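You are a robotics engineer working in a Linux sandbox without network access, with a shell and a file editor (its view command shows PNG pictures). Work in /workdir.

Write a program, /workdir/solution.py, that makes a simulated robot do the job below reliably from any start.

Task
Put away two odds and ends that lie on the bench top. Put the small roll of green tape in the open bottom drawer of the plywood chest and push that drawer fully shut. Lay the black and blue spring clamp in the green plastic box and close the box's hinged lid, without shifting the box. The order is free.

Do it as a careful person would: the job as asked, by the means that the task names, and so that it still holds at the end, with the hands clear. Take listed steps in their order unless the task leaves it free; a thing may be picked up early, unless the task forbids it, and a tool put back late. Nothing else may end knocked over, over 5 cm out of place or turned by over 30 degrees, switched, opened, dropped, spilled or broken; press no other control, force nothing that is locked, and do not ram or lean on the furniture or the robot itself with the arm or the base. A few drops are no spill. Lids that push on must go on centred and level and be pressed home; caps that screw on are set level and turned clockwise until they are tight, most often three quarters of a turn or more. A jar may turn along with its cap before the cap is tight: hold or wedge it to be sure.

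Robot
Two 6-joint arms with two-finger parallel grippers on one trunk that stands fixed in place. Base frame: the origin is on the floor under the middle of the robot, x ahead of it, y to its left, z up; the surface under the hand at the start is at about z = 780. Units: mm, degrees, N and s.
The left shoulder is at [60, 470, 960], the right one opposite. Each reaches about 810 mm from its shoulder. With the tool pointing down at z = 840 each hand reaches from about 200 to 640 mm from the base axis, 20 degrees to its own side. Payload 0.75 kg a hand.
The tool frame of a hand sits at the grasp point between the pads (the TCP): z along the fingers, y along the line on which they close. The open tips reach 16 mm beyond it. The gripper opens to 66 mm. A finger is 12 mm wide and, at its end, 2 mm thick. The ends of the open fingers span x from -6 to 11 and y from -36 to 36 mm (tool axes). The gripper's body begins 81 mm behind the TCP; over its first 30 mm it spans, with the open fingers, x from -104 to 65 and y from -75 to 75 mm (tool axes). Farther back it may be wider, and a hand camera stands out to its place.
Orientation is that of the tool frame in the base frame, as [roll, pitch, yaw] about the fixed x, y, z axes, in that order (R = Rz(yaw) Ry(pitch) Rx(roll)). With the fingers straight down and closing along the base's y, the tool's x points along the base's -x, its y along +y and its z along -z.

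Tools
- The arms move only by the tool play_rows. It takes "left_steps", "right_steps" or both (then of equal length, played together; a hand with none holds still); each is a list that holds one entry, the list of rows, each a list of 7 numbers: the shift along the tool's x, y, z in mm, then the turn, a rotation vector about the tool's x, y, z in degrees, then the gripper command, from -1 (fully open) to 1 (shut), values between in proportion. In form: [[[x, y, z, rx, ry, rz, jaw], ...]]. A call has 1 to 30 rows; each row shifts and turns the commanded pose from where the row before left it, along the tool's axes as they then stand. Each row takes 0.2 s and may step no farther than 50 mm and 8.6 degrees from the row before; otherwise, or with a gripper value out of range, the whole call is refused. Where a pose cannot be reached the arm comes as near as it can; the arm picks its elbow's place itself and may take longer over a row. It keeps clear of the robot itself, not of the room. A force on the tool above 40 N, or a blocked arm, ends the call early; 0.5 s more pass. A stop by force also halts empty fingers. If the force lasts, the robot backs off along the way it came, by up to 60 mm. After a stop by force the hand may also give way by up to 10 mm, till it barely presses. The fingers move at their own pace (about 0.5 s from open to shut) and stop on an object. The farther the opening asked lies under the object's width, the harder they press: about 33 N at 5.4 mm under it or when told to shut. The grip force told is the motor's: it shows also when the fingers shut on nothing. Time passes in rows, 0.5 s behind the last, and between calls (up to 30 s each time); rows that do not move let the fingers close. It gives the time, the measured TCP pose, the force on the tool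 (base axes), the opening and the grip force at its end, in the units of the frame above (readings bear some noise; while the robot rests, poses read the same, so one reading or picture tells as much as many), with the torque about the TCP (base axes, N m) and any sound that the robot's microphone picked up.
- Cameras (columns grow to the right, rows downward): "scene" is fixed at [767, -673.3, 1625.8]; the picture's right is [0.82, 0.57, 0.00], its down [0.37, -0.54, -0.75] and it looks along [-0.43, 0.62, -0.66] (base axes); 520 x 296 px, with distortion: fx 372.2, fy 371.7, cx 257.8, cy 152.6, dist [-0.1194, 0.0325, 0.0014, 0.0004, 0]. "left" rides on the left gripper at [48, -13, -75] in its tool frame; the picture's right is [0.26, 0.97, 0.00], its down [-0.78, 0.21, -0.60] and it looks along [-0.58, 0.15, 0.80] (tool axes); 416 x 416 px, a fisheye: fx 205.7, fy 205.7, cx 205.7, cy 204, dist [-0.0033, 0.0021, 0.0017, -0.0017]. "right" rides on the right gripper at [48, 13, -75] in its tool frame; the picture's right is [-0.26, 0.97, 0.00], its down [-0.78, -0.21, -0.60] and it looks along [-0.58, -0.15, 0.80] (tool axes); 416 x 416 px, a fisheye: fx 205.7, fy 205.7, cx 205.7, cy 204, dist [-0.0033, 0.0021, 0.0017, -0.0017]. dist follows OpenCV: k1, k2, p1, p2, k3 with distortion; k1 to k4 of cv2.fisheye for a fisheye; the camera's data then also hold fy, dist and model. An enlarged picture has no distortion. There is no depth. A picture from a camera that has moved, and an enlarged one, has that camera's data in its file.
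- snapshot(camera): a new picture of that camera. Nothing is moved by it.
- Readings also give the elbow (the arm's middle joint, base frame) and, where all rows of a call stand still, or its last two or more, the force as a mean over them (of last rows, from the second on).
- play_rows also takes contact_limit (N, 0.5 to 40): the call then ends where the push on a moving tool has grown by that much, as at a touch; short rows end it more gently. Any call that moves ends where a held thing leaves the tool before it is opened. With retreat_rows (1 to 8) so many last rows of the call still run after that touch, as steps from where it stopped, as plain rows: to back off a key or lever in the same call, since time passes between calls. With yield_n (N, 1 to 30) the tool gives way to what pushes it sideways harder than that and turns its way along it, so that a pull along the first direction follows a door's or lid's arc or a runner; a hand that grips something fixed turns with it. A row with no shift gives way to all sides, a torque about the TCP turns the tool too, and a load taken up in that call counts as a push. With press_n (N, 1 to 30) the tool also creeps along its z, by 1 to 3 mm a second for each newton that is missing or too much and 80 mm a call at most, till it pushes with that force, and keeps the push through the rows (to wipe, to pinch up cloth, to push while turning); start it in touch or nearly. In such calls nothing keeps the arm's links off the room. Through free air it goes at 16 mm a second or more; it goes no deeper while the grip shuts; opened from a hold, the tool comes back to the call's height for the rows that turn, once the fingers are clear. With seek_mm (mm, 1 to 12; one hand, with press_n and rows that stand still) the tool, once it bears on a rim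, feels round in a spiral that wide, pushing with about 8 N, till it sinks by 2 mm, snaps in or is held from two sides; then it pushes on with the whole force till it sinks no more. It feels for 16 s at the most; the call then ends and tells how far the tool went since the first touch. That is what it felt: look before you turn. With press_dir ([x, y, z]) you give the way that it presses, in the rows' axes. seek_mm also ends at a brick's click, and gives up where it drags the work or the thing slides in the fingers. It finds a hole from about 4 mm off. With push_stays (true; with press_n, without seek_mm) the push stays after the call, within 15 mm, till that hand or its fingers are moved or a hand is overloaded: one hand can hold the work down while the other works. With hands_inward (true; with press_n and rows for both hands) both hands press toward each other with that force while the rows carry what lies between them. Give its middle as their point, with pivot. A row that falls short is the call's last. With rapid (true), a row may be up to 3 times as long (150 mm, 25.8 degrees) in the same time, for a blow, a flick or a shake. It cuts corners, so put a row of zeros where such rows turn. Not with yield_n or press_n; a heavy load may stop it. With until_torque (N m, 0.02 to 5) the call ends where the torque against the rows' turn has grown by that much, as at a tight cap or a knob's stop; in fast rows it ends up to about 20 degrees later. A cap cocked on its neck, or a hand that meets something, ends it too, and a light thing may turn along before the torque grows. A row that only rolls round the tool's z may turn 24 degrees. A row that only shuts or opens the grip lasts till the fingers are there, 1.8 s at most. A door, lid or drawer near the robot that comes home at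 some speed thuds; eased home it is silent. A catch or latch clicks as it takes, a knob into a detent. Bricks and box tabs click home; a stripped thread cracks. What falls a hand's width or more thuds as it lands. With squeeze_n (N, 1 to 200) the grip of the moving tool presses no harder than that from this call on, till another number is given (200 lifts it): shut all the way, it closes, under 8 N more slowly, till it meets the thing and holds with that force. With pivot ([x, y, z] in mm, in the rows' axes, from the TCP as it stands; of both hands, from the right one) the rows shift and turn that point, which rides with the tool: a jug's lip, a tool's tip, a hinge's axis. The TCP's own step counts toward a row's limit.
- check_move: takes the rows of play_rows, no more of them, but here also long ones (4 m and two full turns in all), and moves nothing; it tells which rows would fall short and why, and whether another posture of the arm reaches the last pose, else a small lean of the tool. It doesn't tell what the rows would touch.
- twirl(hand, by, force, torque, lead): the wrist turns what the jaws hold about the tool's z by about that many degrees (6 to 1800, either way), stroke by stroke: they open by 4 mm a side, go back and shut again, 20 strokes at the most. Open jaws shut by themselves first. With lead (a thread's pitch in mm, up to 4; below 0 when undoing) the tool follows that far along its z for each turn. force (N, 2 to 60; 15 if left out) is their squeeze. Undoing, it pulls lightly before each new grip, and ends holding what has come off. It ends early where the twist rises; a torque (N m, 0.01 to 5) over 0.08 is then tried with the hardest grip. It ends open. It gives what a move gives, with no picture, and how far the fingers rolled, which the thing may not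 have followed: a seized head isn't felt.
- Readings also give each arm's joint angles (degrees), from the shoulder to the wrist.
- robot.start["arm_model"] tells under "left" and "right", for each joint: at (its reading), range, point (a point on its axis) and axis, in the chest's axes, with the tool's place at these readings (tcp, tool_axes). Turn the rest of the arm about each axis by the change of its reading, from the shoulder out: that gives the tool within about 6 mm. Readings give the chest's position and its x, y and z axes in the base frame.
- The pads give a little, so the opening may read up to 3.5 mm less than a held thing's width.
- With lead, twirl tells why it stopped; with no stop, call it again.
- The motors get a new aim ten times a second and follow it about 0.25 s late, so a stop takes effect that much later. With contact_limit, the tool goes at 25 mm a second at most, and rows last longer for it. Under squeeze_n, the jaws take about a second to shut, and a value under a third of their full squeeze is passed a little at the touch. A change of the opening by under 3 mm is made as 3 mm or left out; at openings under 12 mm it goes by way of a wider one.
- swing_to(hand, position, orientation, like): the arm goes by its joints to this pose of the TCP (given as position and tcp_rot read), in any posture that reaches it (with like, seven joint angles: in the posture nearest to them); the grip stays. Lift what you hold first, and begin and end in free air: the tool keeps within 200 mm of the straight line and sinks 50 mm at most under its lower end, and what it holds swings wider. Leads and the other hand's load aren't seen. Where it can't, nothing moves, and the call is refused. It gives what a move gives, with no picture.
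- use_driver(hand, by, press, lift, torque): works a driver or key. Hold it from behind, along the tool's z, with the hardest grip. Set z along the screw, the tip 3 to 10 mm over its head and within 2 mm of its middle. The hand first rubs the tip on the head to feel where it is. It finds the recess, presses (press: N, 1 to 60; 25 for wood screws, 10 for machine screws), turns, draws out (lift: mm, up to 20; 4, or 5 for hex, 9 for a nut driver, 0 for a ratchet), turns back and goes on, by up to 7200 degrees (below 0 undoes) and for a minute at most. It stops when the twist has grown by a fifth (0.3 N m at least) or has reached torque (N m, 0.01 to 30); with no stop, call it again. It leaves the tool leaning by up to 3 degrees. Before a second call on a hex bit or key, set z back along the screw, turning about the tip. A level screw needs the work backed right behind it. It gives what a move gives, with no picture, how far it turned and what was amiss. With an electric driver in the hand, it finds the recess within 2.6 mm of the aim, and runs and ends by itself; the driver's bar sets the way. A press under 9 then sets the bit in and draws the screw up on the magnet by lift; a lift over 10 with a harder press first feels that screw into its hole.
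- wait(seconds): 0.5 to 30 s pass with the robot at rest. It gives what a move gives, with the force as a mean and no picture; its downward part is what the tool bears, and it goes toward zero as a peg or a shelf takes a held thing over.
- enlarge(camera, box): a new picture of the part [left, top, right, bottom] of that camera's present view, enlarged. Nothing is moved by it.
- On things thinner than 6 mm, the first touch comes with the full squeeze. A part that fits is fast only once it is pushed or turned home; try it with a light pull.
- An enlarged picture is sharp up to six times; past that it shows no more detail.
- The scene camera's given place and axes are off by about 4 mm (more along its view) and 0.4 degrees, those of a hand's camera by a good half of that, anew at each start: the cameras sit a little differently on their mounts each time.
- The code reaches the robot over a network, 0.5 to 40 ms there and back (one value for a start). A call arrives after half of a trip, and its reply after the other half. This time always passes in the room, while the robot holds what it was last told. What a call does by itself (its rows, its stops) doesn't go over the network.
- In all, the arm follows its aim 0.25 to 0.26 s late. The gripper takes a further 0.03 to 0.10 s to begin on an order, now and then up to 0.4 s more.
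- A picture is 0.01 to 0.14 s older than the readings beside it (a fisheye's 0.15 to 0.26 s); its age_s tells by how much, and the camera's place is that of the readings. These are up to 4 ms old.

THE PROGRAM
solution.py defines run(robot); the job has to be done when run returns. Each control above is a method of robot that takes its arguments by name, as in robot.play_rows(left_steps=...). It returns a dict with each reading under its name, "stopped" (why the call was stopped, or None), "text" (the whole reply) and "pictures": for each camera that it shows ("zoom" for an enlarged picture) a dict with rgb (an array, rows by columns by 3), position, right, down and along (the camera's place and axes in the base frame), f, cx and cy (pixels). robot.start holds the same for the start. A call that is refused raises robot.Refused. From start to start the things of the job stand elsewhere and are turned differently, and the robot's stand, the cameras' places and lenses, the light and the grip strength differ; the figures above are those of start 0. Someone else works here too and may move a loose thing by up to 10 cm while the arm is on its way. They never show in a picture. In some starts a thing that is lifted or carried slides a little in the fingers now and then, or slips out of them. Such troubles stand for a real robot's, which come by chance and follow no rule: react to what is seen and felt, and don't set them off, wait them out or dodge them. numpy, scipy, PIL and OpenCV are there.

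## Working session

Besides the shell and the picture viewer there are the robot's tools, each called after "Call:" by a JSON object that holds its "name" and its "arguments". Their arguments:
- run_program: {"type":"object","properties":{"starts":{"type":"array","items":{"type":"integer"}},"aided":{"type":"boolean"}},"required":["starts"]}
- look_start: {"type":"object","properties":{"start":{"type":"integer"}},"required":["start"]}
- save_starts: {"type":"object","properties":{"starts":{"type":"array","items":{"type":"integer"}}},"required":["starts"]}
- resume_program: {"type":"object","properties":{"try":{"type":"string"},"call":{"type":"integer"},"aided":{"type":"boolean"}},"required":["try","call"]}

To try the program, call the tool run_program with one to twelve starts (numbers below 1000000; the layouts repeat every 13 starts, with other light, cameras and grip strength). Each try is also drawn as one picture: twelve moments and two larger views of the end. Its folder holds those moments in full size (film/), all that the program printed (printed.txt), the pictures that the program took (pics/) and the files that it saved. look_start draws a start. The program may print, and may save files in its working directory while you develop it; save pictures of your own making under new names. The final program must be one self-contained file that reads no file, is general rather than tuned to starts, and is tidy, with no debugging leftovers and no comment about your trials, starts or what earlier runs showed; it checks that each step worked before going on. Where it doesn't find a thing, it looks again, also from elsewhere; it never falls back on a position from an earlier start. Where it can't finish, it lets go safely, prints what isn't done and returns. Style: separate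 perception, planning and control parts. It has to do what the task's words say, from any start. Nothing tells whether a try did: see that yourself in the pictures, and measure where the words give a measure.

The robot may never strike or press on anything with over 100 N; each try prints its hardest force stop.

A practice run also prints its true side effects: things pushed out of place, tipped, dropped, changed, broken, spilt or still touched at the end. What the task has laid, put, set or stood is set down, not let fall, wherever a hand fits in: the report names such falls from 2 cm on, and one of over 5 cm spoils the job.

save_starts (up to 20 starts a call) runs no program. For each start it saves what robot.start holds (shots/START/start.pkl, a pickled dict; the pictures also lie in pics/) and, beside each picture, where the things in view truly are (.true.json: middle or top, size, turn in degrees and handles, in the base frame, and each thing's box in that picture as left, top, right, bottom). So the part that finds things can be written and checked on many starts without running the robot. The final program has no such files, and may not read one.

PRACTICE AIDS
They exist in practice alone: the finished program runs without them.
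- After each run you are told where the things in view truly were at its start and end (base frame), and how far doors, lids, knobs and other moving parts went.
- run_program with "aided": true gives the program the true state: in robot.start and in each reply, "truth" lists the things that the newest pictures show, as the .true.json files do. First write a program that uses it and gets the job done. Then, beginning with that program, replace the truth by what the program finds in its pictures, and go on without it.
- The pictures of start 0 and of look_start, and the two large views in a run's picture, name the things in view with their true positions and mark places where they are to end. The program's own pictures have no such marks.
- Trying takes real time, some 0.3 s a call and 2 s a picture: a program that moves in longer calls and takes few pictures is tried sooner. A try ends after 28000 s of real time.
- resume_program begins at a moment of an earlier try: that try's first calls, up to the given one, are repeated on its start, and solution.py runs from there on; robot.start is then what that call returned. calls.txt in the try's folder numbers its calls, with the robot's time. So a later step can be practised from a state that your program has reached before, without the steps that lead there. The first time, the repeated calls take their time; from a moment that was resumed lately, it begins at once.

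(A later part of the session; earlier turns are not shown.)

```bash
cd /workdir && wc -l src/*.py && cat src/a_base.py src/b_models.py src/c_camera.py src/e_kin.py
```

```text
   142 src/a_base.py
    93 src/b_models.py
   186 src/c_camera.py
    72 src/e_kin.py
   383 src/f_world.py
    83 src/f_x_floor.py
   187 src/g_room.py
   276 src/h_plan.py
   179 src/i_control.py
   421 src/j_job.py
  2022 total
"""Put the tape in the drawer and the clamp in the box, then shut both.

Parts: geometry, models of the things, perception, planning, control, the job.
Units are mm, degrees and N; poses are 4x4 matrices in the base frame.
"""
import collections
import copy
import itertools
import re

import cv2
import numpy as np
from scipy.spatial import ConvexHull
from scipy.spatial.transform import Rotation


class Setback(Exception):
    """A step didn't go as planned and has to begin again, with a fresh look at the thing in doubt."""

    def __init__(self, reason, doubt=None):
        super().__init__(reason)
        self.doubt = doubt


# --------------------------------------------------------------------------
# Geometry
# --------------------------------------------------------------------------

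UP = np.array([0.0, 0.0, 1.0])


def unit(v):
    v = np.asarray(v, float)
    return v / (np.linalg.norm(v, axis=-1, keepdims=True) + 1e-12)


def turn(vector):
    """Rotation matrix of a rotation vector in degrees."""
    return cv2.Rodrigues(np.radians(np.asarray(vector, float)))[0]


def turn_vector(rotation):
    return Rotation.from_matrix(rotation).as_rotvec(degrees=True)


def heading(yaw):
    return np.array([np.cos(np.radians(yaw)), np.sin(np.radians(yaw)), 0.0])


def yaw_of(v):
    return float(np.degrees(np.arctan2(v[1], v[0])))


def pose(position=(0, 0, 0), rotation=None):
    frame = np.eye(4)
    frame[:3, 3] = position
    if rotation is not None:
        frame[:3, :3] = rotation
    return frame


def level_pose(x, y, z, yaw):
    return pose((x, y, z), turn((0, 0, yaw)))


def inverse(frame):
    return pose(-frame[:3, :3].T @ frame[:3, 3], frame[:3, :3].T)


def apply(frame, points):
    return np.asarray(points, float) @ frame[:3, :3].T + frame[:3, 3]


def shifted(frame, offset):
    return pose(frame[:3, 3] + offset, frame[:3, :3])


def turn_about(point, vector):
    """The motion that turns space about a point."""
    rotation = turn(vector)
    return pose(point - rotation @ point, rotation)


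class Solid:
    """A convex body of one colour, given by its corner points."""

    def __init__(self, corners, colour):
        self.corners = np.asarray(corners, float)
        self.colour = colour
        hull = ConvexHull(self.corners)
        self.planes = np.unique(hull.equations.round(5), axis=0)
        ends, sides = [], []
        for i, (facet, neighbours) in enumerate(zip(hull.simplices, hull.neighbors)):
            for k, j in enumerate(neighbours):
                normals = hull.equations[[i, j], :3]
                if i < j and normals[0] @ normals[1] < 0.9999:
                    ends.append(self.corners[np.delete(facet, k)])
                    sides.append(normals)
        self.ends, self.sides = np.array(ends), np.array(sides)

    def outline(self, eye, spacing):
        """Points on the silhouette as seen from eye, with tangents and outward directions."""
        facing = np.einsum("nkj,nj->nk", self.sides, eye - self.ends[:, 0]) > 0
        chosen = facing[:, 0] != facing[:, 1]
        ends, sides = self.ends[chosen], self.sides[chosen]
        spans = ends[:, 1] - ends[:, 0]
        counts = np.maximum(1, np.linalg.norm(spans, axis=1) / spacing).astype(int)
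        edge = np.repeat(np.arange(len(ends)), counts)
        share = (np.arange(len(edge)) - (np.cumsum(counts) - counts)[edge] + 0.5) / counts[edge]
        points = ends[edge, 0] + share[:, None] * spans[edge]
        tangents = unit(spans[edge])
        outward = unit(np.cross(tangents, points - eye))
        outward *= np.sign(np.sum(outward * sides[edge].sum(1), 1))[:, None]
        return points, tangents, outward

    def hit(self, eye, rays):
        """How far each ray runs till it enters the body (inf where it misses)."""
        rate = rays @ self.planes[:, :3].T
        rate[np.abs(rate) < 1e-9] = 1e-9
        reach = -(self.planes[:, :3] @ eye + self.planes[:, 3]) / rate
        enter = np.where(rate < 0, reach, -np.inf).max(1)
        leave = np.where(rate > 0, reach, np.inf).min(1)
        return np.where((enter < leave) & (enter > 0), enter, np.inf)


def block(xs, ys, zs, colour):
    return Solid(list(itertools.product(xs, ys, zs)), colour)


def ring(half_x, half_y, radius, z, steps=4):
    """Corner points of a rounded rectangle."""
    points = []
    for k, (sx, sy) in enumerate([(1, 1), (-1, 1), (-1, -1), (1, -1)]):
        for angle in 90 * k + np.linspace(0, 90, steps + 1):
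            points.append(radius * heading(angle) + [sx * (half_x - radius), sy * (half_y - radius), z])
    return np.unique(np.round(points, 6), axis=0)


def disc(radius, low, high, colour):
    return Solid(np.vstack([ring(radius, radius, radius, z, 8) for z in (low, high)]), colour)


# --------------------------------------------------------------------------
# Models of the things and of the robot
# --------------------------------------------------------------------------

BENCH_Z = 780.0

# Tape and clamp: origin on their underside; the clamp's under its pivot, x toward its jaws.
TAPE_RADIUS, TAPE_HEIGHT = 31.0, 19.0
CLAMP_MIDDLE = np.array([-8.0, 0.0, 0.0])
CLAMP_PADS = np.array([[57.0, 0.0, 14.0], [-61.5, 38.5, 14.0], [-61.5, -38.5, 14.0]])  # the blue jaws and handles

# Box: origin under its middle, y toward the hinge. The lid's frame sits on the hinge.
BOX_FLOOR, HINGE, LID_PRESS, LID_DEPTH = 4.0, (0.0, 71.0, 44.0), 116.0, 27.0

# Chest: origin on the bench under the middle of its face, x into it.
# The drawer's frame lies farther out by the opening.
DRAWER_FLOOR, DRAWER_INNER_FRONT, DRAWER_INNER_HALF, DRAWER_TOP = 26.0, 26.0, 117.0, 203.0


def bar(start, end, half_width, low, high, colour):
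    """A level bar with rounded ends between two points."""
    start, end = np.append(start, 0.0), np.append(end, 0.0)
    half = np.linalg.norm(end - start) / 2
    corners = np.vstack([ring(half - inset, half_width - inset, 0.7 * (half_width - inset), z, 2)
                         for z, inset in ((low, 2), (low + 3, 0), (high - 3, 0), (high, 2))])
    return Solid(apply(level_pose(*(start + end) / 2, yaw_of(end - start)), corners), colour)


TAPE = [disc(TAPE_RADIUS, 0, TAPE_HEIGHT, "green"), disc(20.5, TAPE_HEIGHT - 0.1, TAPE_HEIGHT + 0.1, "cream")]
# The jaws' pad is a wedge here, as its inner face lies in deep shade.
CLAMP = [Solid([(x, side * y, z) for side in (1, -1) for x, y, z in
                ((47, 6.5, 22), (66, 6.5, 22), (48.5, 7.5, 20), (67, 7.5, 20), (65, 7.5, 1), (67, 7.5, 1))], "blue")]
CLAMP += [bar((-83, side * 40.5), (-40, side * 36.5), 5.5, 0, 23, "blue") for side in (1, -1)]
CLAMP += [bar((a, side * b), (c, side * d), 5.5, 3, 20, "dark") for side in (1, -1)
          for a, b, c, d in ((-72, 35, -15, 23), (-20, 24, 42, 19), (38, 20, 60, 10))]
BOX = Solid(np.vstack([ring(100, 64, 19, 0), ring(102.5, 66.5, 21, 4), ring(104.5, 68.5, 22, 42)]), "green")
LID = Solid(np.vstack([ring(104.5, 68.5, 22, 0), ring(104.5, 68.5, 22, 17), ring(96, 60, 15, LID_DEPTH)])
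            + [0, -72, 0], "green")
DRAWER = [block((0, 13), (-130.5, 130.5), (15, DRAWER_TOP), "panel"), block((13, 300), (-130.5, 130.5), (15.5, 190), "wood")]
CARCASS = [block((0.5, 13), (-130.5, 130.5), (212, 501), "panel"), block((1.5, 391), (-149, 149), (0, 521.5), "wood")]

# Boxes round each thing for planning: what it is, whether it moves with the lid or drawer, its bounds.
HULLS = {
    "tape": [("item", False, ((-29, 29), (-29, 29), (0, TAPE_HEIGHT)))],
    "clamp": [("item", False, ((-85, -20), (-46, 46), (0, 23))), ("item", False, ((-20, 68), (-28, 28), (0, 23)))],
    "box": [("lid", True, ((-105, 105), (-144, 0), (-2, LID_DEPTH))), ("lid", True, ((-36, 36), (-146, -138), (-12, 0)))]
    + [("rim", False, ((-105, 105), ys, (0, 43))) for ys in ((-70, -61), (61, 72))]
    + [("rim", False, (xs, (-69, 69), (0, 43))) for xs in ((-105, -97), (97, 105))],
    "chest": [("face", False, ((0, 391), (-149, 149), (0, 640))), ("face", True, ((0, 13), (-131, 131), (15, DRAWER_TOP))),
              ("face", True, ((13, DRAWER_INNER_FRONT), (-131, 131), (15, 190))),
              ("floor", True, ((0, 300), (-131, 131), (0, DRAWER_FLOOR))), ("handle", True, ((-35, 0), (-64, 64), (127, 143)))]
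    + [("face", True, ((13, 300), ys, (15, 190))) for ys in ((-131, -DRAWER_INNER_HALF), (DRAWER_INNER_HALF, 131))]
    + [("handle", False, ((-38, 0), (-66, 66), zs)) for zs in ((298, 324), (432, 460))]
    + [("floor", False, ((-245, 391), ys, (0, 100))) for ys in ((-1000, -149), (149, 1000))],
}


def lid_frame(box, angle):
    return box @ pose(HINGE, turn((-angle, 0, 0)))


def drawer_frame(chest, opening):
    return chest @ pose((-opening, 0, 0))


def placed_parts(name, frame, joint):
    """The solids of a thing with their frames; joint is the lid's angle or the drawer's opening."""
    if name == "box":
        return [(BOX, frame), (LID, lid_frame(frame, joint))]
    if name == "chest":
        return [(s, drawer_frame(frame, joint)) for s in DRAWER] + [(s, frame) for s in CARCASS]
    return [(solid, frame) for solid in (TAPE if name == "tape" else CLAMP)]


# Boxes round the forearm, the wrist housing, the wrist link and the hand, in their frames.
LINK_BOXES = [
    [((-300, -100), (-21, 21), (-21, 21))],
    [((-100, -55), (-45, 45), (-23, 23)), ((-55, 14), (-30, 30), (-22, 22))],
    [((-14, 82), (-35, 35), (-22, 22))],
    [((-24, 30), (-76, 76), (-100, -73)), ((-45, 24), (-23, 23), (-135, -100)),
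     ((-115, -66), (-23, 23), (-138, -98)), ((-66, -45), (-15, 15), (-135, -108)), ((30, 63), (-24, 24), (-90, -66))],
]
# Cross-sections of a finger: z, extent along x, extent outward from the pad.
FINGER_SECTIONS = [(16, (-6, 9), (0, 2.5)), (-15, (-15, 18), (1.5, 15)), (-45, (-26, 28), (3, 25)), (-73, (-24, 24), (4, 26))]
TIP = np.array([1.0, 0.0, 16.0])
FULL_OPENING = 66.0
LINK_SOLIDS = [[block(*bounds, "dark") for bounds in boxes] for boxes in LINK_BOXES]


def finger_corners(opening, side):
    return np.array([[(x, side * (opening / 2 + y), z) for x in xs for y in ys] for z, xs, ys in FINGER_SECTIONS], float)


# --------------------------------------------------------------------------
# Perception: pictures
# --------------------------------------------------------------------------

# How strongly each colour shows in each colour channel; None is the background.
LEVELS = {
    "green": {"green": 1.0},
    "blue": {"blue": 1.0},
    "wood": {"wood": 1.0, "panel": -0.3},
}
MIXES = {"green": (-0.5, 1.0, -0.5), "blue": (-0.5, -0.5, 1.0), "wood": (1.0, 0.0, -1.0)}
FULL_CONTRAST = {"green": 25.0, "blue": 25.0, "wood": 45.0}


class View:
    """One picture with its camera; postures holds each arm's joint readings and opening."""

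    def __init__(self, camera, picture, postures):
        self.camera, self.postures = camera, postures
        self.eye = np.array(picture["position"], float)
        self.axes = np.array([picture["right"], picture["down"], picture["along"]], float)
        self.focal = np.array([picture["f"], picture.get("fy", picture["f"])])
        self.centre = np.array([picture["cx"], picture["cy"]])
        self.model = picture.get("model")
        self.dist = np.array(picture.get("dist", np.zeros(5)), float)
        self.rgb = np.asarray(picture["rgb"], np.float32)
        self.size = np.array(self.rgb.shape[1::-1])
        self.channels = {}

    def project(self, points):
        local = (np.asarray(points, float) - self.eye) @ self.axes.T
        flat, depth = local[..., :2], local[..., 2:]
        if self.model == "fisheye":
            radius = np.linalg.norm(flat, axis=-1, keepdims=True) + 1e-9
            angle = np.arctan2(radius, depth)
            flat = flat / radius * angle * self._fisheye_gain(np.minimum(angle, 1.3))
        else:
            flat = flat / np.maximum(depth, 1e-3)
            if self.model:
                flat = flat + self._distortion(np.clip(flat, -1.5, 1.5))
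        return flat * self.focal + self.centre

    def rays(self, pixels):
        flat = (np.asarray(pixels, float) - self.centre) / self.focal
        if self.model == "fisheye":
            angle = bent = np.linalg.norm(flat, axis=-1, keepdims=True) + 1e-9
            for _ in range(4):
                angle = bent / self._fisheye_gain(angle)
            return np.concatenate([flat / bent * np.sin(angle), np.cos(angle)], -1) @ self.axes
        straight = flat
        for _ in range(8 if self.model else 0):
            straight = flat - self._distortion(straight)
        return unit(np.concatenate([straight, np.ones_like(flat[..., :1])], -1)) @ self.axes

    def _fisheye_gain(self, angle):
        return np.polyval([*self.dist[3::-1], 1.0], angle ** 2)

    def _distortion(self, flat):
        k1, k2, p1, p2, k3 = self.dist
        x, y = flat[..., 0], flat[..., 1]
        r2 = x * x + y * y
        gain = r2 * (k1 + r2 * (k2 + r2 * k3))
        return np.stack([x * gain + 2 * p1 * x * y + p2 * (r2 + 2 * x * x),
                         y * gain + 2 * p2 * x * y + p1 * (r2 + 2 * y * y)], -1)

    def on_level(self, pixels, z):
        """Where the pixels' rays meet the level plane at height z."""
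        rays = self.rays(pixels)
        return self.eye + rays * (z - self.eye[2]) / np.minimum(rays[..., 2:], -1e-3)

    def inside(self, pixels, margin=2.0):
        ok = np.all((pixels >= margin) & (pixels <= self.size - 1 - margin), axis=-1)
        if self.model == "fisheye":
            ok &= np.linalg.norm((pixels - self.centre) / self.focal, axis=-1) < 1.04
        return ok

    def channel(self, name, blur=0.8):
        if (name, blur) not in self.channels:
            self.channels[name, blur] = cv2.GaussianBlur(self.rgb @ np.float32(MIXES[name]), (0, 0), blur)
        return self.channels[name, blur]

    def blobs(self, colour, least):
        """Middles and pixel counts of the patches in which green or blue clearly leads."""
        rgb = cv2.GaussianBlur(self.rgb, (0, 0), 0.7)
        index = 1 if colour == "green" else 2
        lead = (rgb[..., index] - np.delete(rgb, index, 2).max(2)) / (rgb.max(2) + 25.0)
        _, _, stats, middles = cv2.connectedComponentsWithStats((lead > least).astype(np.uint8))
        return middles[1:], stats[1:, cv2.CC_STAT_AREA]


def sample(image, pixels):
    """Interpolated values of an image at a two-dimensional array of pixels."""
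    pixels = np.clip(pixels, -1e4, 1e4).astype(np.float32)
    return cv2.remap(image, pixels[..., 0], pixels[..., 1], cv2.INTER_LINEAR, borderMode=cv2.BORDER_REPLICATE)


def first_hits(parts, eye, rays):
    """Distance to, and colour of, the first of the placed solids that each ray meets."""
    distance = np.full(len(rays), np.inf)
    colours = np.full(len(rays), None, object)
    for solid, frame in parts:
        reach = solid.hit(apply(inverse(frame), eye), rays @ frame[:3, :3])
        nearer = reach < distance
        distance[nearer], colours[nearer] = reach[nearer], solid.colour
    return distance, colours


class Edges:
    """The visible colour borders of a placed model in one view, and where they show."""

    def __init__(self, view, parts, others, channel, spacing):
        self.view, self.channel = view, channel
        self.coloured = [index for index, (solid, _) in enumerate(parts) if solid.colour == channel != "wood"]
        levels = LEVELS[channel]
        found = []
        for index, (solid, frame) in enumerate(parts):
            if solid.colour != "dark":
                local, tangents, outward = solid.outline(apply(inverse(frame), view.eye), spacing)
                found.append((np.full(len(local), index), local, apply(frame, local), tangents @ frame[:3, :3].T,
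                              outward @ frame[:3, :3].T, np.full(len(local), levels.get(solid.colour, 0.0))))
        part, local, points, tangents, outward, level = map(np.concatenate, zip(*found))
        distance = np.linalg.norm(points - view.eye, axis=1)
        beside = points + outward * (1.5 * distance / view.focal[0])[:, None]
        behind, colours = first_hits(parts + others, view.eye, unit(beside - view.eye))
        before, _ = first_hits(parts + others, view.eye, unit(points - view.eye))
        step = level - np.array([levels.get(colour, 0.0) for colour in colours])
        pixels = view.project(points)
        normals = unit(view.project(points + tangents) - pixels)[:, ::-1] * [1, -1]
        normals *= (np.sign(np.sum(normals * (view.project(beside) - pixels), 1)) * np.sign(step))[:, None]
        keep = (step != 0) & (np.minimum(behind, before) > distance - 6) & view.inside(pixels)
        self.share_in_view = keep.sum() / max(1, (step != 0).sum())
        self.part, self.local, self.points = part[keep], local[keep], points[keep]
        self.pixels, self.normals, self.strong = pixels[keep], normals[keep], np.abs(step[keep]) > 0.5
        self.mm_per_pixel = distance[keep] / view.focal[0]
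        self.noise = np.hypot(0.6, 0.7 / self.mm_per_pixel)
        self.found = np.zeros(len(self.part), bool)
        self.offsets = np.zeros(len(self.part))

    def __len__(self):
        return len(self.part)

    def contrast(self, pixels, blur):
        """For each row of trial pixels, the summed evidence (up to 1 a point) of the borders."""
        image = self.view.channel(self.channel, blur)
        drop = sample(image, pixels - 1.5 * blur * self.normals) - sample(image, pixels + 1.5 * blur * self.normals)
        return np.sum(np.tanh(drop / FULL_CONTRAST[self.channel]) * self.view.inside(pixels), -1)

    def search(self, reach):
        """Look along each normal for the border, up to reach times the point's noise away."""
        reach = reach * self.noise
        shifts = np.arange(-int(reach.max()) - 3, int(reach.max()) + 4, dtype=float)
        line = self.pixels[:, None] + shifts[:, None] * self.normals[:, None]
        along = self.normals[:, None, ::-1] * [1, -1]
        profile = np.mean([sample(self.view.channel(self.channel), line + k * along) for k in (-1.2, 0, 1.2)], 0)
        drop, shifts = (profile[:, :-2] - profile[:, 2:]) / 2, shifts[1:-1]
        peaks = (drop >= np.roll(drop, 1, 1)) & (drop >= np.roll(drop, -1, 1))
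        peaks &= (np.abs(shifts) <= reach[:, None]) & self.view.inside(line[:, 1:-1])
        merit = np.where(peaks, drop * (1 - 0.5 * (shifts / reach[:, None]) ** 2), -1.0)
        best = np.clip(merit.argmax(1), 1, len(shifts) - 2)
        rows = np.arange(len(best))
        left, top, right = (drop[rows, best + k] for k in (-1, 0, 1))
        self.offsets = shifts[best] + np.clip((right - left) / (2 * (2 * top - left - right) + 1e-6), -0.5, 0.5)
        self.found = (merit[rows, best] > 0) & (top > 2.5)

    def shown_at(self, frames):
        """The pixels of the border points with the model's parts at these frames."""
        frames = np.asarray(frames)[self.part]
        return self.view.project(np.einsum("nij,nj->ni", frames[:, :3, :3], self.local) + frames[:, :3, 3])

    def misses(self, pixels):
        """How far, in units of noise, such pixels lie from the borders found."""
        return (np.sum((pixels - self.pixels) * self.normals, -1) - self.offsets) / self.noise

    def met(self):
        return self.found & (np.abs(self.offsets) < 1.8 * self.noise)

    def support(self):
        """The share of the clear borders that show where the model has them; no coloured part may be missing."""
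        met = self.met()
        shares = [met[self.part == part].mean() + 0.3 for part in self.coloured if np.sum(self.part == part) >= 8]
        return min([(met & self.strong).sum() / max(1, self.strong.sum()), *shares])

    def evidence(self):
        return np.sum(np.where(self.met(), 1.0, -0.6) * self.strong)


# --------------------------------------------------------------------------
# Planning: the arms' kinematics
# --------------------------------------------------------------------------

LINK_TO_TOOL = np.array([[0.0, 0.0, 1.0], [0.0, 1.0, 0.0], [-1.0, 0.0, 0.0]])
ELBOW_OFFSET = np.degrees(np.arctan2(60.0, 300.0))


def about(axis, angles):
    """Rotation matrices about a coordinate axis, for an array of angles."""
    c, s = np.cos(np.radians(angles)), np.sin(np.radians(angles))
    i, j = (axis + 1) % 3, (axis + 2) % 3
    matrices = np.zeros(np.shape(angles) + (3, 3))
    matrices[..., axis, axis] = 1.0
    matrices[..., i, i] = matrices[..., j, j] = c
    matrices[..., j, i], matrices[..., i, j] = s, -s
    return matrices


def poses(positions, rotations):
    shape = np.broadcast_shapes(np.shape(positions)[:-1], np.shape(rotations)[:-2])
    frames = np.zeros(shape + (4, 4))
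    frames[..., :3, :3], frames[..., :3, 3], frames[..., 3, 3] = rotations, positions, 1.0
    return frames


class Kinematics:
    """One arm. Joints: waist, shoulder, elbow, forearm roll, wrist bend, hand roll."""

    def __init__(self, start, name):
        model = start["arm_model"][name]
        points = np.array(model["point"], float)
        self.shoulder = points[1] + [0.0, 0.0, start["chest position"][2]]
        self.upper = np.linalg.norm(points[3] - points[1])
        self.fore = np.linalg.norm(points[5] - points[3])
        self.hand = np.linalg.norm(np.array(model["tcp"]) - points[5])

    def links(self, q):
        """Frames of the forearm, the wrist housing, the wrist link (all at the wrist) and the tool."""
        q = np.moveaxis(np.asarray(q, float), -1, 0)
        waist = about(2, q[0])
        forearm = waist @ about(1, q[1] + q[2] - 90.0)
        housing = forearm @ about(0, q[3])
        link = housing @ about(1, q[4])
        tool = link @ about(0, q[5]) @ LINK_TO_TOOL
        wrist = self.shoulder + self.upper * (waist @ about(1, q[1] + ELBOW_OFFSET))[..., 2] + self.fore * forearm[..., 0]
        return poses(wrist, forearm), poses(wrist, housing), poses(wrist, link), poses(wrist + self.hand * tool[..., 2], tool)

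    def tool(self, q):
        return self.links(q)[3]

    def stretch(self, tools):
        """Distance from the shoulder to the wrist."""
        return np.linalg.norm(tools[..., :3, 3] - self.hand * tools[..., :3, 2] - self.shoulder, axis=-1)

    def joints(self, tools):
        """Joint angles for tool poses; a pose out of reach gets the stretched arm."""
        x, y, z = np.moveaxis(tools[..., :3, 3] - self.hand * tools[..., :3, 2] - self.shoulder, -1, 0)
        reach = np.clip(np.sqrt(x * x + y * y + z * z), 50.0, self.upper + self.fore)
        rise = np.degrees(np.arctan2(z, np.hypot(x, y)))
        at_shoulder, at_wrist = (np.degrees(np.arccos(np.clip((a * a + reach ** 2 - b * b) / (2 * a * reach), -1, 1)))
                                 for a, b in ((self.upper, self.fore), (self.fore, self.upper)))
        waist = np.degrees(np.arctan2(y, x))
        shoulder = 90.0 - rise - at_shoulder - ELBOW_OFFSET
        elbow = at_shoulder + at_wrist + ELBOW_OFFSET
        forearm = about(2, waist) @ about(1, shoulder + elbow - 90.0)
        m = np.swapaxes(forearm, -1, -2) @ tools[..., :3, :3] @ LINK_TO_TOOL.T
        wrist = np.degrees([np.arctan2(m[..., 1, 0], -m[..., 2, 0]), np.arccos(np.clip(m[..., 0, 0], -1, 1)),
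                            np.arctan2(m[..., 0, 1], m[..., 0, 2])])
        return np.stack([waist, shoulder, elbow, *wrist], -1)
```

```bash
cd /workdir && cat src/f_world.py
```

```text
# --------------------------------------------------------------------------
# Perception: one estimate of the things' places and of the robot's own errors
# --------------------------------------------------------------------------

HANDS = ("left", "right")
THINGS = {"chest": ("wood", 10.0), "box": ("green", 7.0), "tape": ("green", 5.0), "clamp": ("blue", 3.0)}
# Spreads of a thing's values: shift along x, y, z, turn about x, y, z, and its joint.
SPREADS = {
    "chest": (15, 15, 0, 0, 0, 3, 10),
    "box": (15, 15, 0, 0, 0, 7, 7),
    "tape": (12, 12, 0, 0, 0, 0, 0),
    "clamp": (10, 10, 0, 0, 0, 6, 0),
}
TUMBLED_SPREADS = {"tape": (9, 9, 12, 12, 12, 0, 0), "clamp": (8, 8, 12, 12, 10, 6, 0)}
HELD_SPREADS = {"tape": (4, 2, 4, 7, 10, 0, 0), "clamp": (6, 2, 5, 5, 9, 3, 0)}
ERROR_SPREADS = {
    "bench": (2.5,),
    "scene": (4, 4, 5, 0.4, 0.4, 0.4),
    "left": (1.4, 1.4, 1.8, 2.6, 2.6, 2.2, 1.5, 1.5, 1.5, 0.2, 0.2, 0.2),
    "right": (1.4, 1.4, 1.8, 2.6, 2.6, 2.2, 1.5, 1.5, 1.5, 0.2, 0.2, 0.2),
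}
FLOORS = {"chest": DRAWER_FLOOR, "box": BOX_FLOOR}
JOINT_DRIFT = (0.08, 0.12, 0.15, 0.15, 0.15, 0.1)
GOOD_SUPPORT = 0.5

Fit = collections.namedtuple("Fit", "mean cov supports evidence")


class World:
    """A Kalman filter over the things' poses, the cameras' errors and the joints' offsets."""

    def __init__(self, kinematics):
        self.kinematics = kinematics
        blocks = {**ERROR_SPREADS, **{name: np.zeros(7) for name in THINGS}}
        ends = np.cumsum([len(spread) for spread in blocks.values()])
        self.index = {name: np.arange(end - len(spread), end) for (name, spread), end in zip(blocks.items(), ends)}
        self.mean = np.zeros(ends[-1])
        self.cov = np.diag(np.concatenate(list(blocks.values())) ** 2)
        self.base = {}
        self.held = {}  # hand: the thing's name and the tool's pose in its frame
        self.random = np.random.default_rng(0)

    def copy(self):
        twin = copy.copy(self)
        twin.mean, twin.cov, twin.base, twin.held = self.mean.copy(), self.cov.copy(), dict(self.base), dict(self.held)
        return twin

    def adopt(self, other):
        self.mean, self.cov, self.base = other.mean, other.cov, other.base

    def knows(self, name):
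        return name in self.base

    def forget(self, name):
        self.base.pop(name, None)

    def put(self, name, frame, joint=0.0, spread=None):
        """Start the estimate of a thing afresh."""
        index = self.index[name]
        self.base[name] = shifted(frame, (BENCH_Z - self.bench) * UP)
        self.mean[index] = [0, 0, 0, 0, 0, 0, joint]
        self.cov[index, :] = self.cov[:, index] = 0.0
        self.cov[index, index] = np.square(SPREADS[name] if spread is None else spread)

    def set_joint(self, name, value, spread):
        i = self.index[name][6]
        self.cov[i, :] = self.cov[:, i] = 0.0
        self.mean[i], self.cov[i, i] = value, spread ** 2

    @property
    def bench(self):
        return BENCH_Z + self.mean[self.index["bench"][0]]

    def offsets(self, hand):
        """What to add to an arm's joint readings to get its true joints."""
        return self.mean[self.index[hand][:6]]

    def frame(self, name, state=None):
        state = self.mean if state is None else state
        values = state[self.index[name]]
        return shifted(self.base[name] @ pose(values[:3], turn(values[3:6])), state[self.index["bench"][0]] * UP)

    def joint(self, name, state=None):
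        return (self.mean if state is None else state)[self.index[name][6]]

    def as_seen(self, view, state=None):
        """The motion that takes true places to where the view's given camera shows them."""
        values = (self.mean if state is None else state)[self.index[view.camera]]
        if view.camera == "scene":
            return pose(values[:3]) @ turn_about(view.eye, values[3:])
        joints = view.postures[view.camera][0]
        read, true = self.kinematics[view.camera].tool([joints, joints + values[:6]])
        return read @ inverse(true @ pose(values[6:9], turn(values[9:])))

    def on_level(self, view, pixels, z):
        """The true places at height z that the pixels show."""
        back = inverse(self.as_seen(view))
        eye, rays = apply(back, view.eye), view.rays(pixels) @ back[:3, :3].T
        return eye + rays * (z - eye[2]) / np.minimum(rays[..., 2:], -1e-3)

    def seen_parts(self, name, motion, state=None):
        return placed_parts(name, motion @ self.frame(name, state), self.joint(name, state))

    def robot_parts(self, view, motion):
        """The parts of the arms that may hide things in this view."""
        parts = []
        for hand, (joints, opening) in view.postures.items():
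            frames = [motion @ frame for frame in self.kinematics[hand].links(joints + self.offsets(hand))]
            fingers = [Solid(finger_corners(opening, side).reshape(-1, 3), "dark") for side in (1, -1)]
            parts += [(solid, frames[3]) for solid in fingers]
            if hand in self.held:
                name, grasp = self.held[hand]
                parts += placed_parts(name, frames[3] @ inverse(grasp), 0)
            if hand == view.camera:
                parts.append((LINK_SOLIDS[3][0], frames[3]))
            else:
                parts += [(solid, frame) for solids, frame in zip(LINK_SOLIDS, frames) for solid in solids]
        return parts

    def edges(self, view, names, state=None):
        """The borders that the named things should show, for those that are in view."""
        motion = self.as_seen(view, state)
        parts = {name: self.seen_parts(name, motion, state) for name in self.base}
        robot = self.robot_parts(view, motion)
        edges = {}
        for name in names:
            hiding = [n for n in parts if n != name and not self.contains(n, name)]
            edges[name] = Edges(view, parts[name], robot + [p for n in hiding for p in parts[n]], *THINGS[name])
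        return {name: e for name, e in edges.items() if len(e) >= 12}

    def within(self, holder, place):
        """Whether a place lies over the floor of the drawer or the box."""
        x, y, _ = apply(inverse(self.frame(holder)), place)
        if holder == "box":
            return abs(x) < 100 and abs(y) < 65
        return DRAWER_INNER_FRONT < x + self.joint(holder) < 380 and abs(y) < DRAWER_INNER_HALF

    def contains(self, holder, name):
        return holder in FLOORS and name not in FLOORS and self.within(holder, self.frame(name)[:3, 3])

    def lying(self, name, frame):
        """The frame of the tape or clamp once it lies flat on what is under that frame."""
        floors = [z for holder, z in FLOORS.items() if self.knows(holder) and self.within(holder, frame[:3, 3])]
        return level_pose(*frame[:2, 3], self.bench + max(floors, default=0), yaw_of(frame[:3, 0]))

    def lies_flat(self, name):
        return name in FLOORS or np.abs(self.frame(name) - self.lying(name, self.frame(name)))[2] @ [60, 60, 0, 1] < 8

    def observe(self, view, names=None):
        """Take in a picture by the largest, best showing set of things that fit it together.

        Gives the support of each thing that should show: 0 for those outside that set, which stay as they were."""
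        names = [name for name in names or THINGS if self.knows(name)]
        if view.camera != "scene":
            joints = self.index[view.camera][:6]
            self.cov[joints, joints] += np.square(JOINT_DRIFT)
        for name in names:
            if name != "chest":
                flat = self.index[name][:2]
                self.cov[flat, flat] += 0.7 ** 2
        supports = dict.fromkeys(self.edges(view, names), 0.0)
        for count in range(len(supports), 0, -1):
            fits = [self._fit(view, chosen) for chosen in itertools.combinations(supports, count)]
            fits = [fit for fit in fits if fit and min(fit.supports.values()) >= GOOD_SUPPORT]
            if fits:
                self.mean, self.cov, found, _ = max(fits, key=lambda fit: fit.evidence)
                return {**supports, **found}
        return supports

    def recalibrate(self, view, name):
        """Fit a holder with the camera's errors in doubt again; tells whether it shows clearly then."""
        trial, errors = self.copy(), self.index[view.camera]
        trial.cov[errors, errors] += np.square(ERROR_SPREADS[view.camera])
        if trial.observe(view, [name]).get(name, 0.0) < GOOD_SUPPORT + 0.1:
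            return False
        self.adopt(trial)
        return True

    def observe_held(self, view):
        """Measure how the thing sits in the hand that took the picture; tells whether it shows."""
        trial = self.copy()
        name, grasp = trial.held.pop(view.camera)
        tool = self.kinematics[view.camera].tool(view.postures[view.camera][0] + self.offsets(view.camera))
        trial.cov[:], trial.base = 0.0, {}
        trial.put(name, tool @ inverse(grasp), spread=HELD_SPREADS[name])
        if trial.observe(view, [name]).get(name, 0.0) < GOOD_SUPPORT:
            return False
        self.held[view.camera] = name, inverse(trial.frame(name)) @ tool
        return True

    def _linearise(self, view, edges, state, active):
        """The border points' pixels and their slopes with respect to the active values."""
        def pixels(values):
            motion = self.as_seen(view, values)
            return np.vstack([e.shown_at([frame for _, frame in self.seen_parts(name, motion, values)])
                              for name, e in edges.items()])
        now = pixels(state)
        steps = 0.01 * np.eye(len(state))[active]
        return now, np.stack([pixels(state + step) - now for step in steps], -1) / 0.01

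    def _fit(self, view, names):
        active = np.concatenate([self.index[n] for n in ["bench", view.camera, *names]])
        active = active[np.diag(self.cov)[active] > 0]
        prior = self.cov[np.ix_(active, active)]
        stiffness = np.linalg.inv(prior)
        state, step, normal = self.mean.copy(), np.zeros(len(active)), stiffness
        for reach in (None, 8, 5, 3, 3):
            edges = self.edges(view, names, state)
            if not edges:
                return None
            pixels, slopes = self._linearise(view, edges, state, active)
            cuts = np.cumsum([len(e) for e in edges.values()])[:-1]
            if reach is None:
                step = self._rough_step(list(edges.values()), cuts, pixels, slopes, prior)
            else:
                for e in edges.values():
                    e.search(reach)
                misses = np.concatenate([e.misses(e.pixels) for e in edges.values()])
                rows = np.vstack([np.einsum("ni,nik->nk", e.normals, s) / e.noise[:, None]
                                  for e, s in zip(edges.values(), np.split(slopes, cuts))])
                trust = np.concatenate([e.found * min(0.5, 25 / len(e)) for e in edges.values()])
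                last = step
                for _ in range(6):
                    now = misses + rows @ (step - last)
                    weights = trust / (1 + (now / (0.7 * reach)) ** 2) ** 2
                    normal = rows.T @ (rows * weights[:, None]) + stiffness
                    step = step - np.linalg.solve(normal, rows.T @ (weights * now) + stiffness @ step)
            gain = self.cov[:, active] @ stiffness
            state = self.mean + gain @ step
        cov = self.cov - gain @ (prior - np.linalg.inv(normal)) @ gain.T
        supports = {name: e.support() for name, e in edges.items()}
        return Fit(state, (cov + cov.T) / 2, supports, sum(e.evidence() for e in edges.values()))

    def _rough_step(self, edges, cuts, pixels, slopes, prior):
        """The likely change of the values that best lays the borders on the picture, found by sampling."""
        root = np.linalg.cholesky(prior)
        across = np.einsum("ni,nik->nk", np.vstack([e.normals for e in edges]), slopes @ root)
        _, sizes, ways = np.linalg.svd(across / np.sqrt(len(across)), full_matrices=False)
        basis, sizes = root @ ways[sizes > 0.7].T, sizes[sizes > 0.7]
        slopes = (slopes @ basis).astype(np.float32)
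        middle, shape = np.zeros(len(sizes)), 1.2 * np.eye(len(sizes))
        for _ in range(10):
            doubt = np.linalg.norm(sizes[:, None] * shape)
            if doubt < 1.8:
                break
            draws = middle + self.random.standard_normal((500, len(sizes))) @ shape.T
            trials = np.split(pixels + np.moveaxis(slopes @ draws.T.astype(np.float32), -1, 0), cuts, axis=1)
            blur = float(np.clip(round(doubt / 4), 1, 5))
            merit = sum(e.contrast(t, blur) / np.sqrt(len(e)) for e, t in zip(edges, trials))
            best = draws[np.argsort(0.06 * np.sum(draws ** 2, 1) - merit)[:20]]
            shape = np.linalg.cholesky(0.8 * (best - best.mean(0)).T @ (best - best.mean(0)) / 20 + 0.15 * shape @ shape.T)
            middle = best.mean(0)
        return basis @ middle


# --------------------------------------------------------------------------
# Perception: finding things anew
# --------------------------------------------------------------------------

def in_work_area(points):
    return (points[..., 0] > 150) & (points[..., 0] < 900) & (np.abs(points[..., 1]) < 750)


def colour_patches(world, view, colour, least, z, sizes):
    """Pixels and places of the colour's patches over the bench whose area (mm2, facing the camera) is within sizes."""
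    middles, counts = view.blobs(colour, least)
    places = world.on_level(view, middles, world.bench + z)
    areas = counts * (np.linalg.norm(places - view.eye, axis=-1) / view.focal[0]) ** 2
    kept = np.flatnonzero(in_work_area(places) & (areas > sizes[0]) & (areas < sizes[1]))
    kept = kept[np.argsort(-counts[kept])]
    return middles[kept], places[kept]


def slide_search(world, view, name, frame, joint, half_span, step):
    """The evidence for, and the frame of, the best level shift of a model."""
    motion = world.as_seen(view)
    edges = Edges(view, placed_parts(name, motion @ frame, joint), [], THINGS[name][0], 1.5 * THINGS[name][1])
    if len(edges) < 12:
        return -np.inf, frame
    xs, ys = (np.arange(-half, half + 1, step) for half in half_span)
    shifts = np.array([(x, y, 0.0) for x in xs for y in ys])
    blur = float(np.clip(round(0.5 * step / np.median(edges.mm_per_pixel)), 1, 5))
    merit = edges.contrast(view.project(edges.points + (shifts @ motion[:3, :3].T)[:, None]), blur)
    return merit.max() / np.sqrt(len(edges)), shifted(frame, shifts[merit.argmax()])


def guess_chest(world, view):
    for y, yaw in itertools.product(range(-400, 401, 200), (-16, -8, 0, 8, 16)):
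        yield *slide_search(world, view, "chest", level_pose(780, y, world.bench, yaw), 260, (144, 108), 12), 260


def guess_box(world, view):
    _, places = colour_patches(world, view, "green", 0.1, 50, (5000, np.inf))
    facing = world.frame("box")[:3, 0] if world.knows("box") else None
    for place, yaw, lid in itertools.product(places, range(0, 360, 15), (100, 0)):
        if lid or (facing is not None and heading(yaw) @ facing > 0):
            frame = level_pose(*place[:2], world.bench, yaw) @ pose((0, -0.3 * lid, 0))
            yield *slide_search(world, view, "box", frame, lid, (90, 90), 10), lid


def tape_patches(world, view, z):
    _, places = colour_patches(world, view, "green", 0.08, z, (300, 6000))
    return [place for place in places if not (world.knows("chest") and world.within("chest", place))]


def guess_tape(world, view):
    for place in tape_patches(world, view, 12):
        yield *slide_search(world, view, "tape", level_pose(*place[:2], world.bench, 0), 0, (28, 28), 4), 0


def guess_tumbled_tape(world, view):
    """Guesses for tape that leans on something, stands on its edge or lies on top of something."""
    for tilt, z in ((0, 33), (0, 53), (25, 22), (45, 29), (70, 33), (90, 31)):
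        for place, yaw in itertools.product(tape_patches(world, view, z)[:3], range(0, 360, 24) if tilt else [0]):
            frame = pose(place, about(2, yaw) @ about(0, tilt)) @ pose(-TAPE_HEIGHT / 2 * UP)
            if frame[:3, 2] @ (view.eye - place) > 0:
                yield *slide_search(world, view, "tape", frame, 0, (16, 16), 4), 0


def guess_clamp(world, view):
    _, places = colour_patches(world, view, "blue", 0.14, CLAMP_PADS[0, 2], (60, 2000))
    for a, b in itertools.permutations(places[:14], 2):
        for c, d in itertools.combinations(CLAMP_PADS, 2):
            if abs(np.linalg.norm(a - b) / np.linalg.norm(c - d) - 1) < 0.22:
                frame = level_pose(*(a + b)[:2] / 2, 0, yaw_of(a - b) - yaw_of(c - d)) @ pose(-(c + d) / 2)
                yield *slide_search(world, view, "clamp", world.lying("clamp", frame), 0, (12, 12), 4), 0


def guess_tumbled_clamp(world, view):
    """Guesses for a clamp at any slant: the heights at which three blue patches lie as far apart as its pads."""
    pixels, _ = colour_patches(world, view, "blue", 0.14, 30, (60, 2600))
    heights = world.bench + np.array(list(itertools.product(range(10, 110, 7), repeat=3)))

    def sides(points):
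        return np.linalg.norm(points - np.roll(points, 1, -2), axis=-1)

    for trio in itertools.permutations(pixels[:6], 3):
        points = world.on_level(view, np.array(trio), heights[..., None])
        misfit = np.linalg.norm(sides(points) - sides(CLAMP_PADS), axis=1) + 0.03 * (heights.min(1) - world.bench)
        for found in points[np.argsort(misfit)[:min(12, np.sum(misfit < 16))]]:
            rotation = Rotation.align_vectors(found - found.mean(0), CLAMP_PADS - CLAMP_PADS.mean(0))[0].as_matrix()
            if rotation[2, 2] > 0:
                frame = pose(found.mean(0), rotation) @ pose(-CLAMP_PADS.mean(0))
                yield *slide_search(world, view, "clamp", frame, 0, (6, 6), 3), 0


GUESSERS = {"chest": guess_chest, "box": guess_box, "tape": guess_tape, "clamp": guess_clamp}
TUMBLED_GUESSERS = {"tape": guess_tumbled_tape, "clamp": guess_tumbled_clamp}


def best_fit(world, views, name, guesses, spread):
    """The evidence for, the support of, and the world with, the guess that fits the views best."""
    distinct, best = [], (10.0, 0.0, None)
    for _, frame, joint in sorted(guesses, key=lambda guess: -guess[0]):
        if len(distinct) < 4 and all(np.abs(frame - f).max() > 15 or np.abs(frame - f)[:3, :3].max() > 0.12 or joint != j
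                                     for f, j in distinct):
            distinct.append((frame, joint))
    for frame, joint in distinct:
        trial = world.copy()
        trial.put(name, frame, joint, spread)
        supports = [trial.observe(view, [name]).get(name) for view in views]
        edges = [trial.edges(view, [name]).get(name) for view in views]
        if edges[0] and edges[0].share_in_view > (0.2 if name == "chest" else 0.33) and (supports[0] or 0) > GOOD_SUPPORT + 0.05:
            for e in filter(None, edges):
                e.search(3)
            evidence = sum(e.evidence() for e in filter(None, edges))
            if evidence > 1.05 * best[0]:
                best = evidence, min(share for share in supports if share is not None), trial
    return best


def find(world, views, name, tumbled=False):
    """Search the first of the views for a thing, weighing the others too, and enter it in the world if it is found."""
    evidence, support, best = best_fit(world, views, name, GUESSERS[name](world, views[0]), SPREADS[name])
    if tumbled and name in TUMBLED_GUESSERS and support < 0.75:
        rival = best_fit(world, views, name, TUMBLED_GUESSERS[name](world, views[0]), TUMBLED_SPREADS[name])
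        if rival[0] > 1.25 * evidence:
            best = rival[2]
    if best:
        world.adopt(best)
    return best is not None
```

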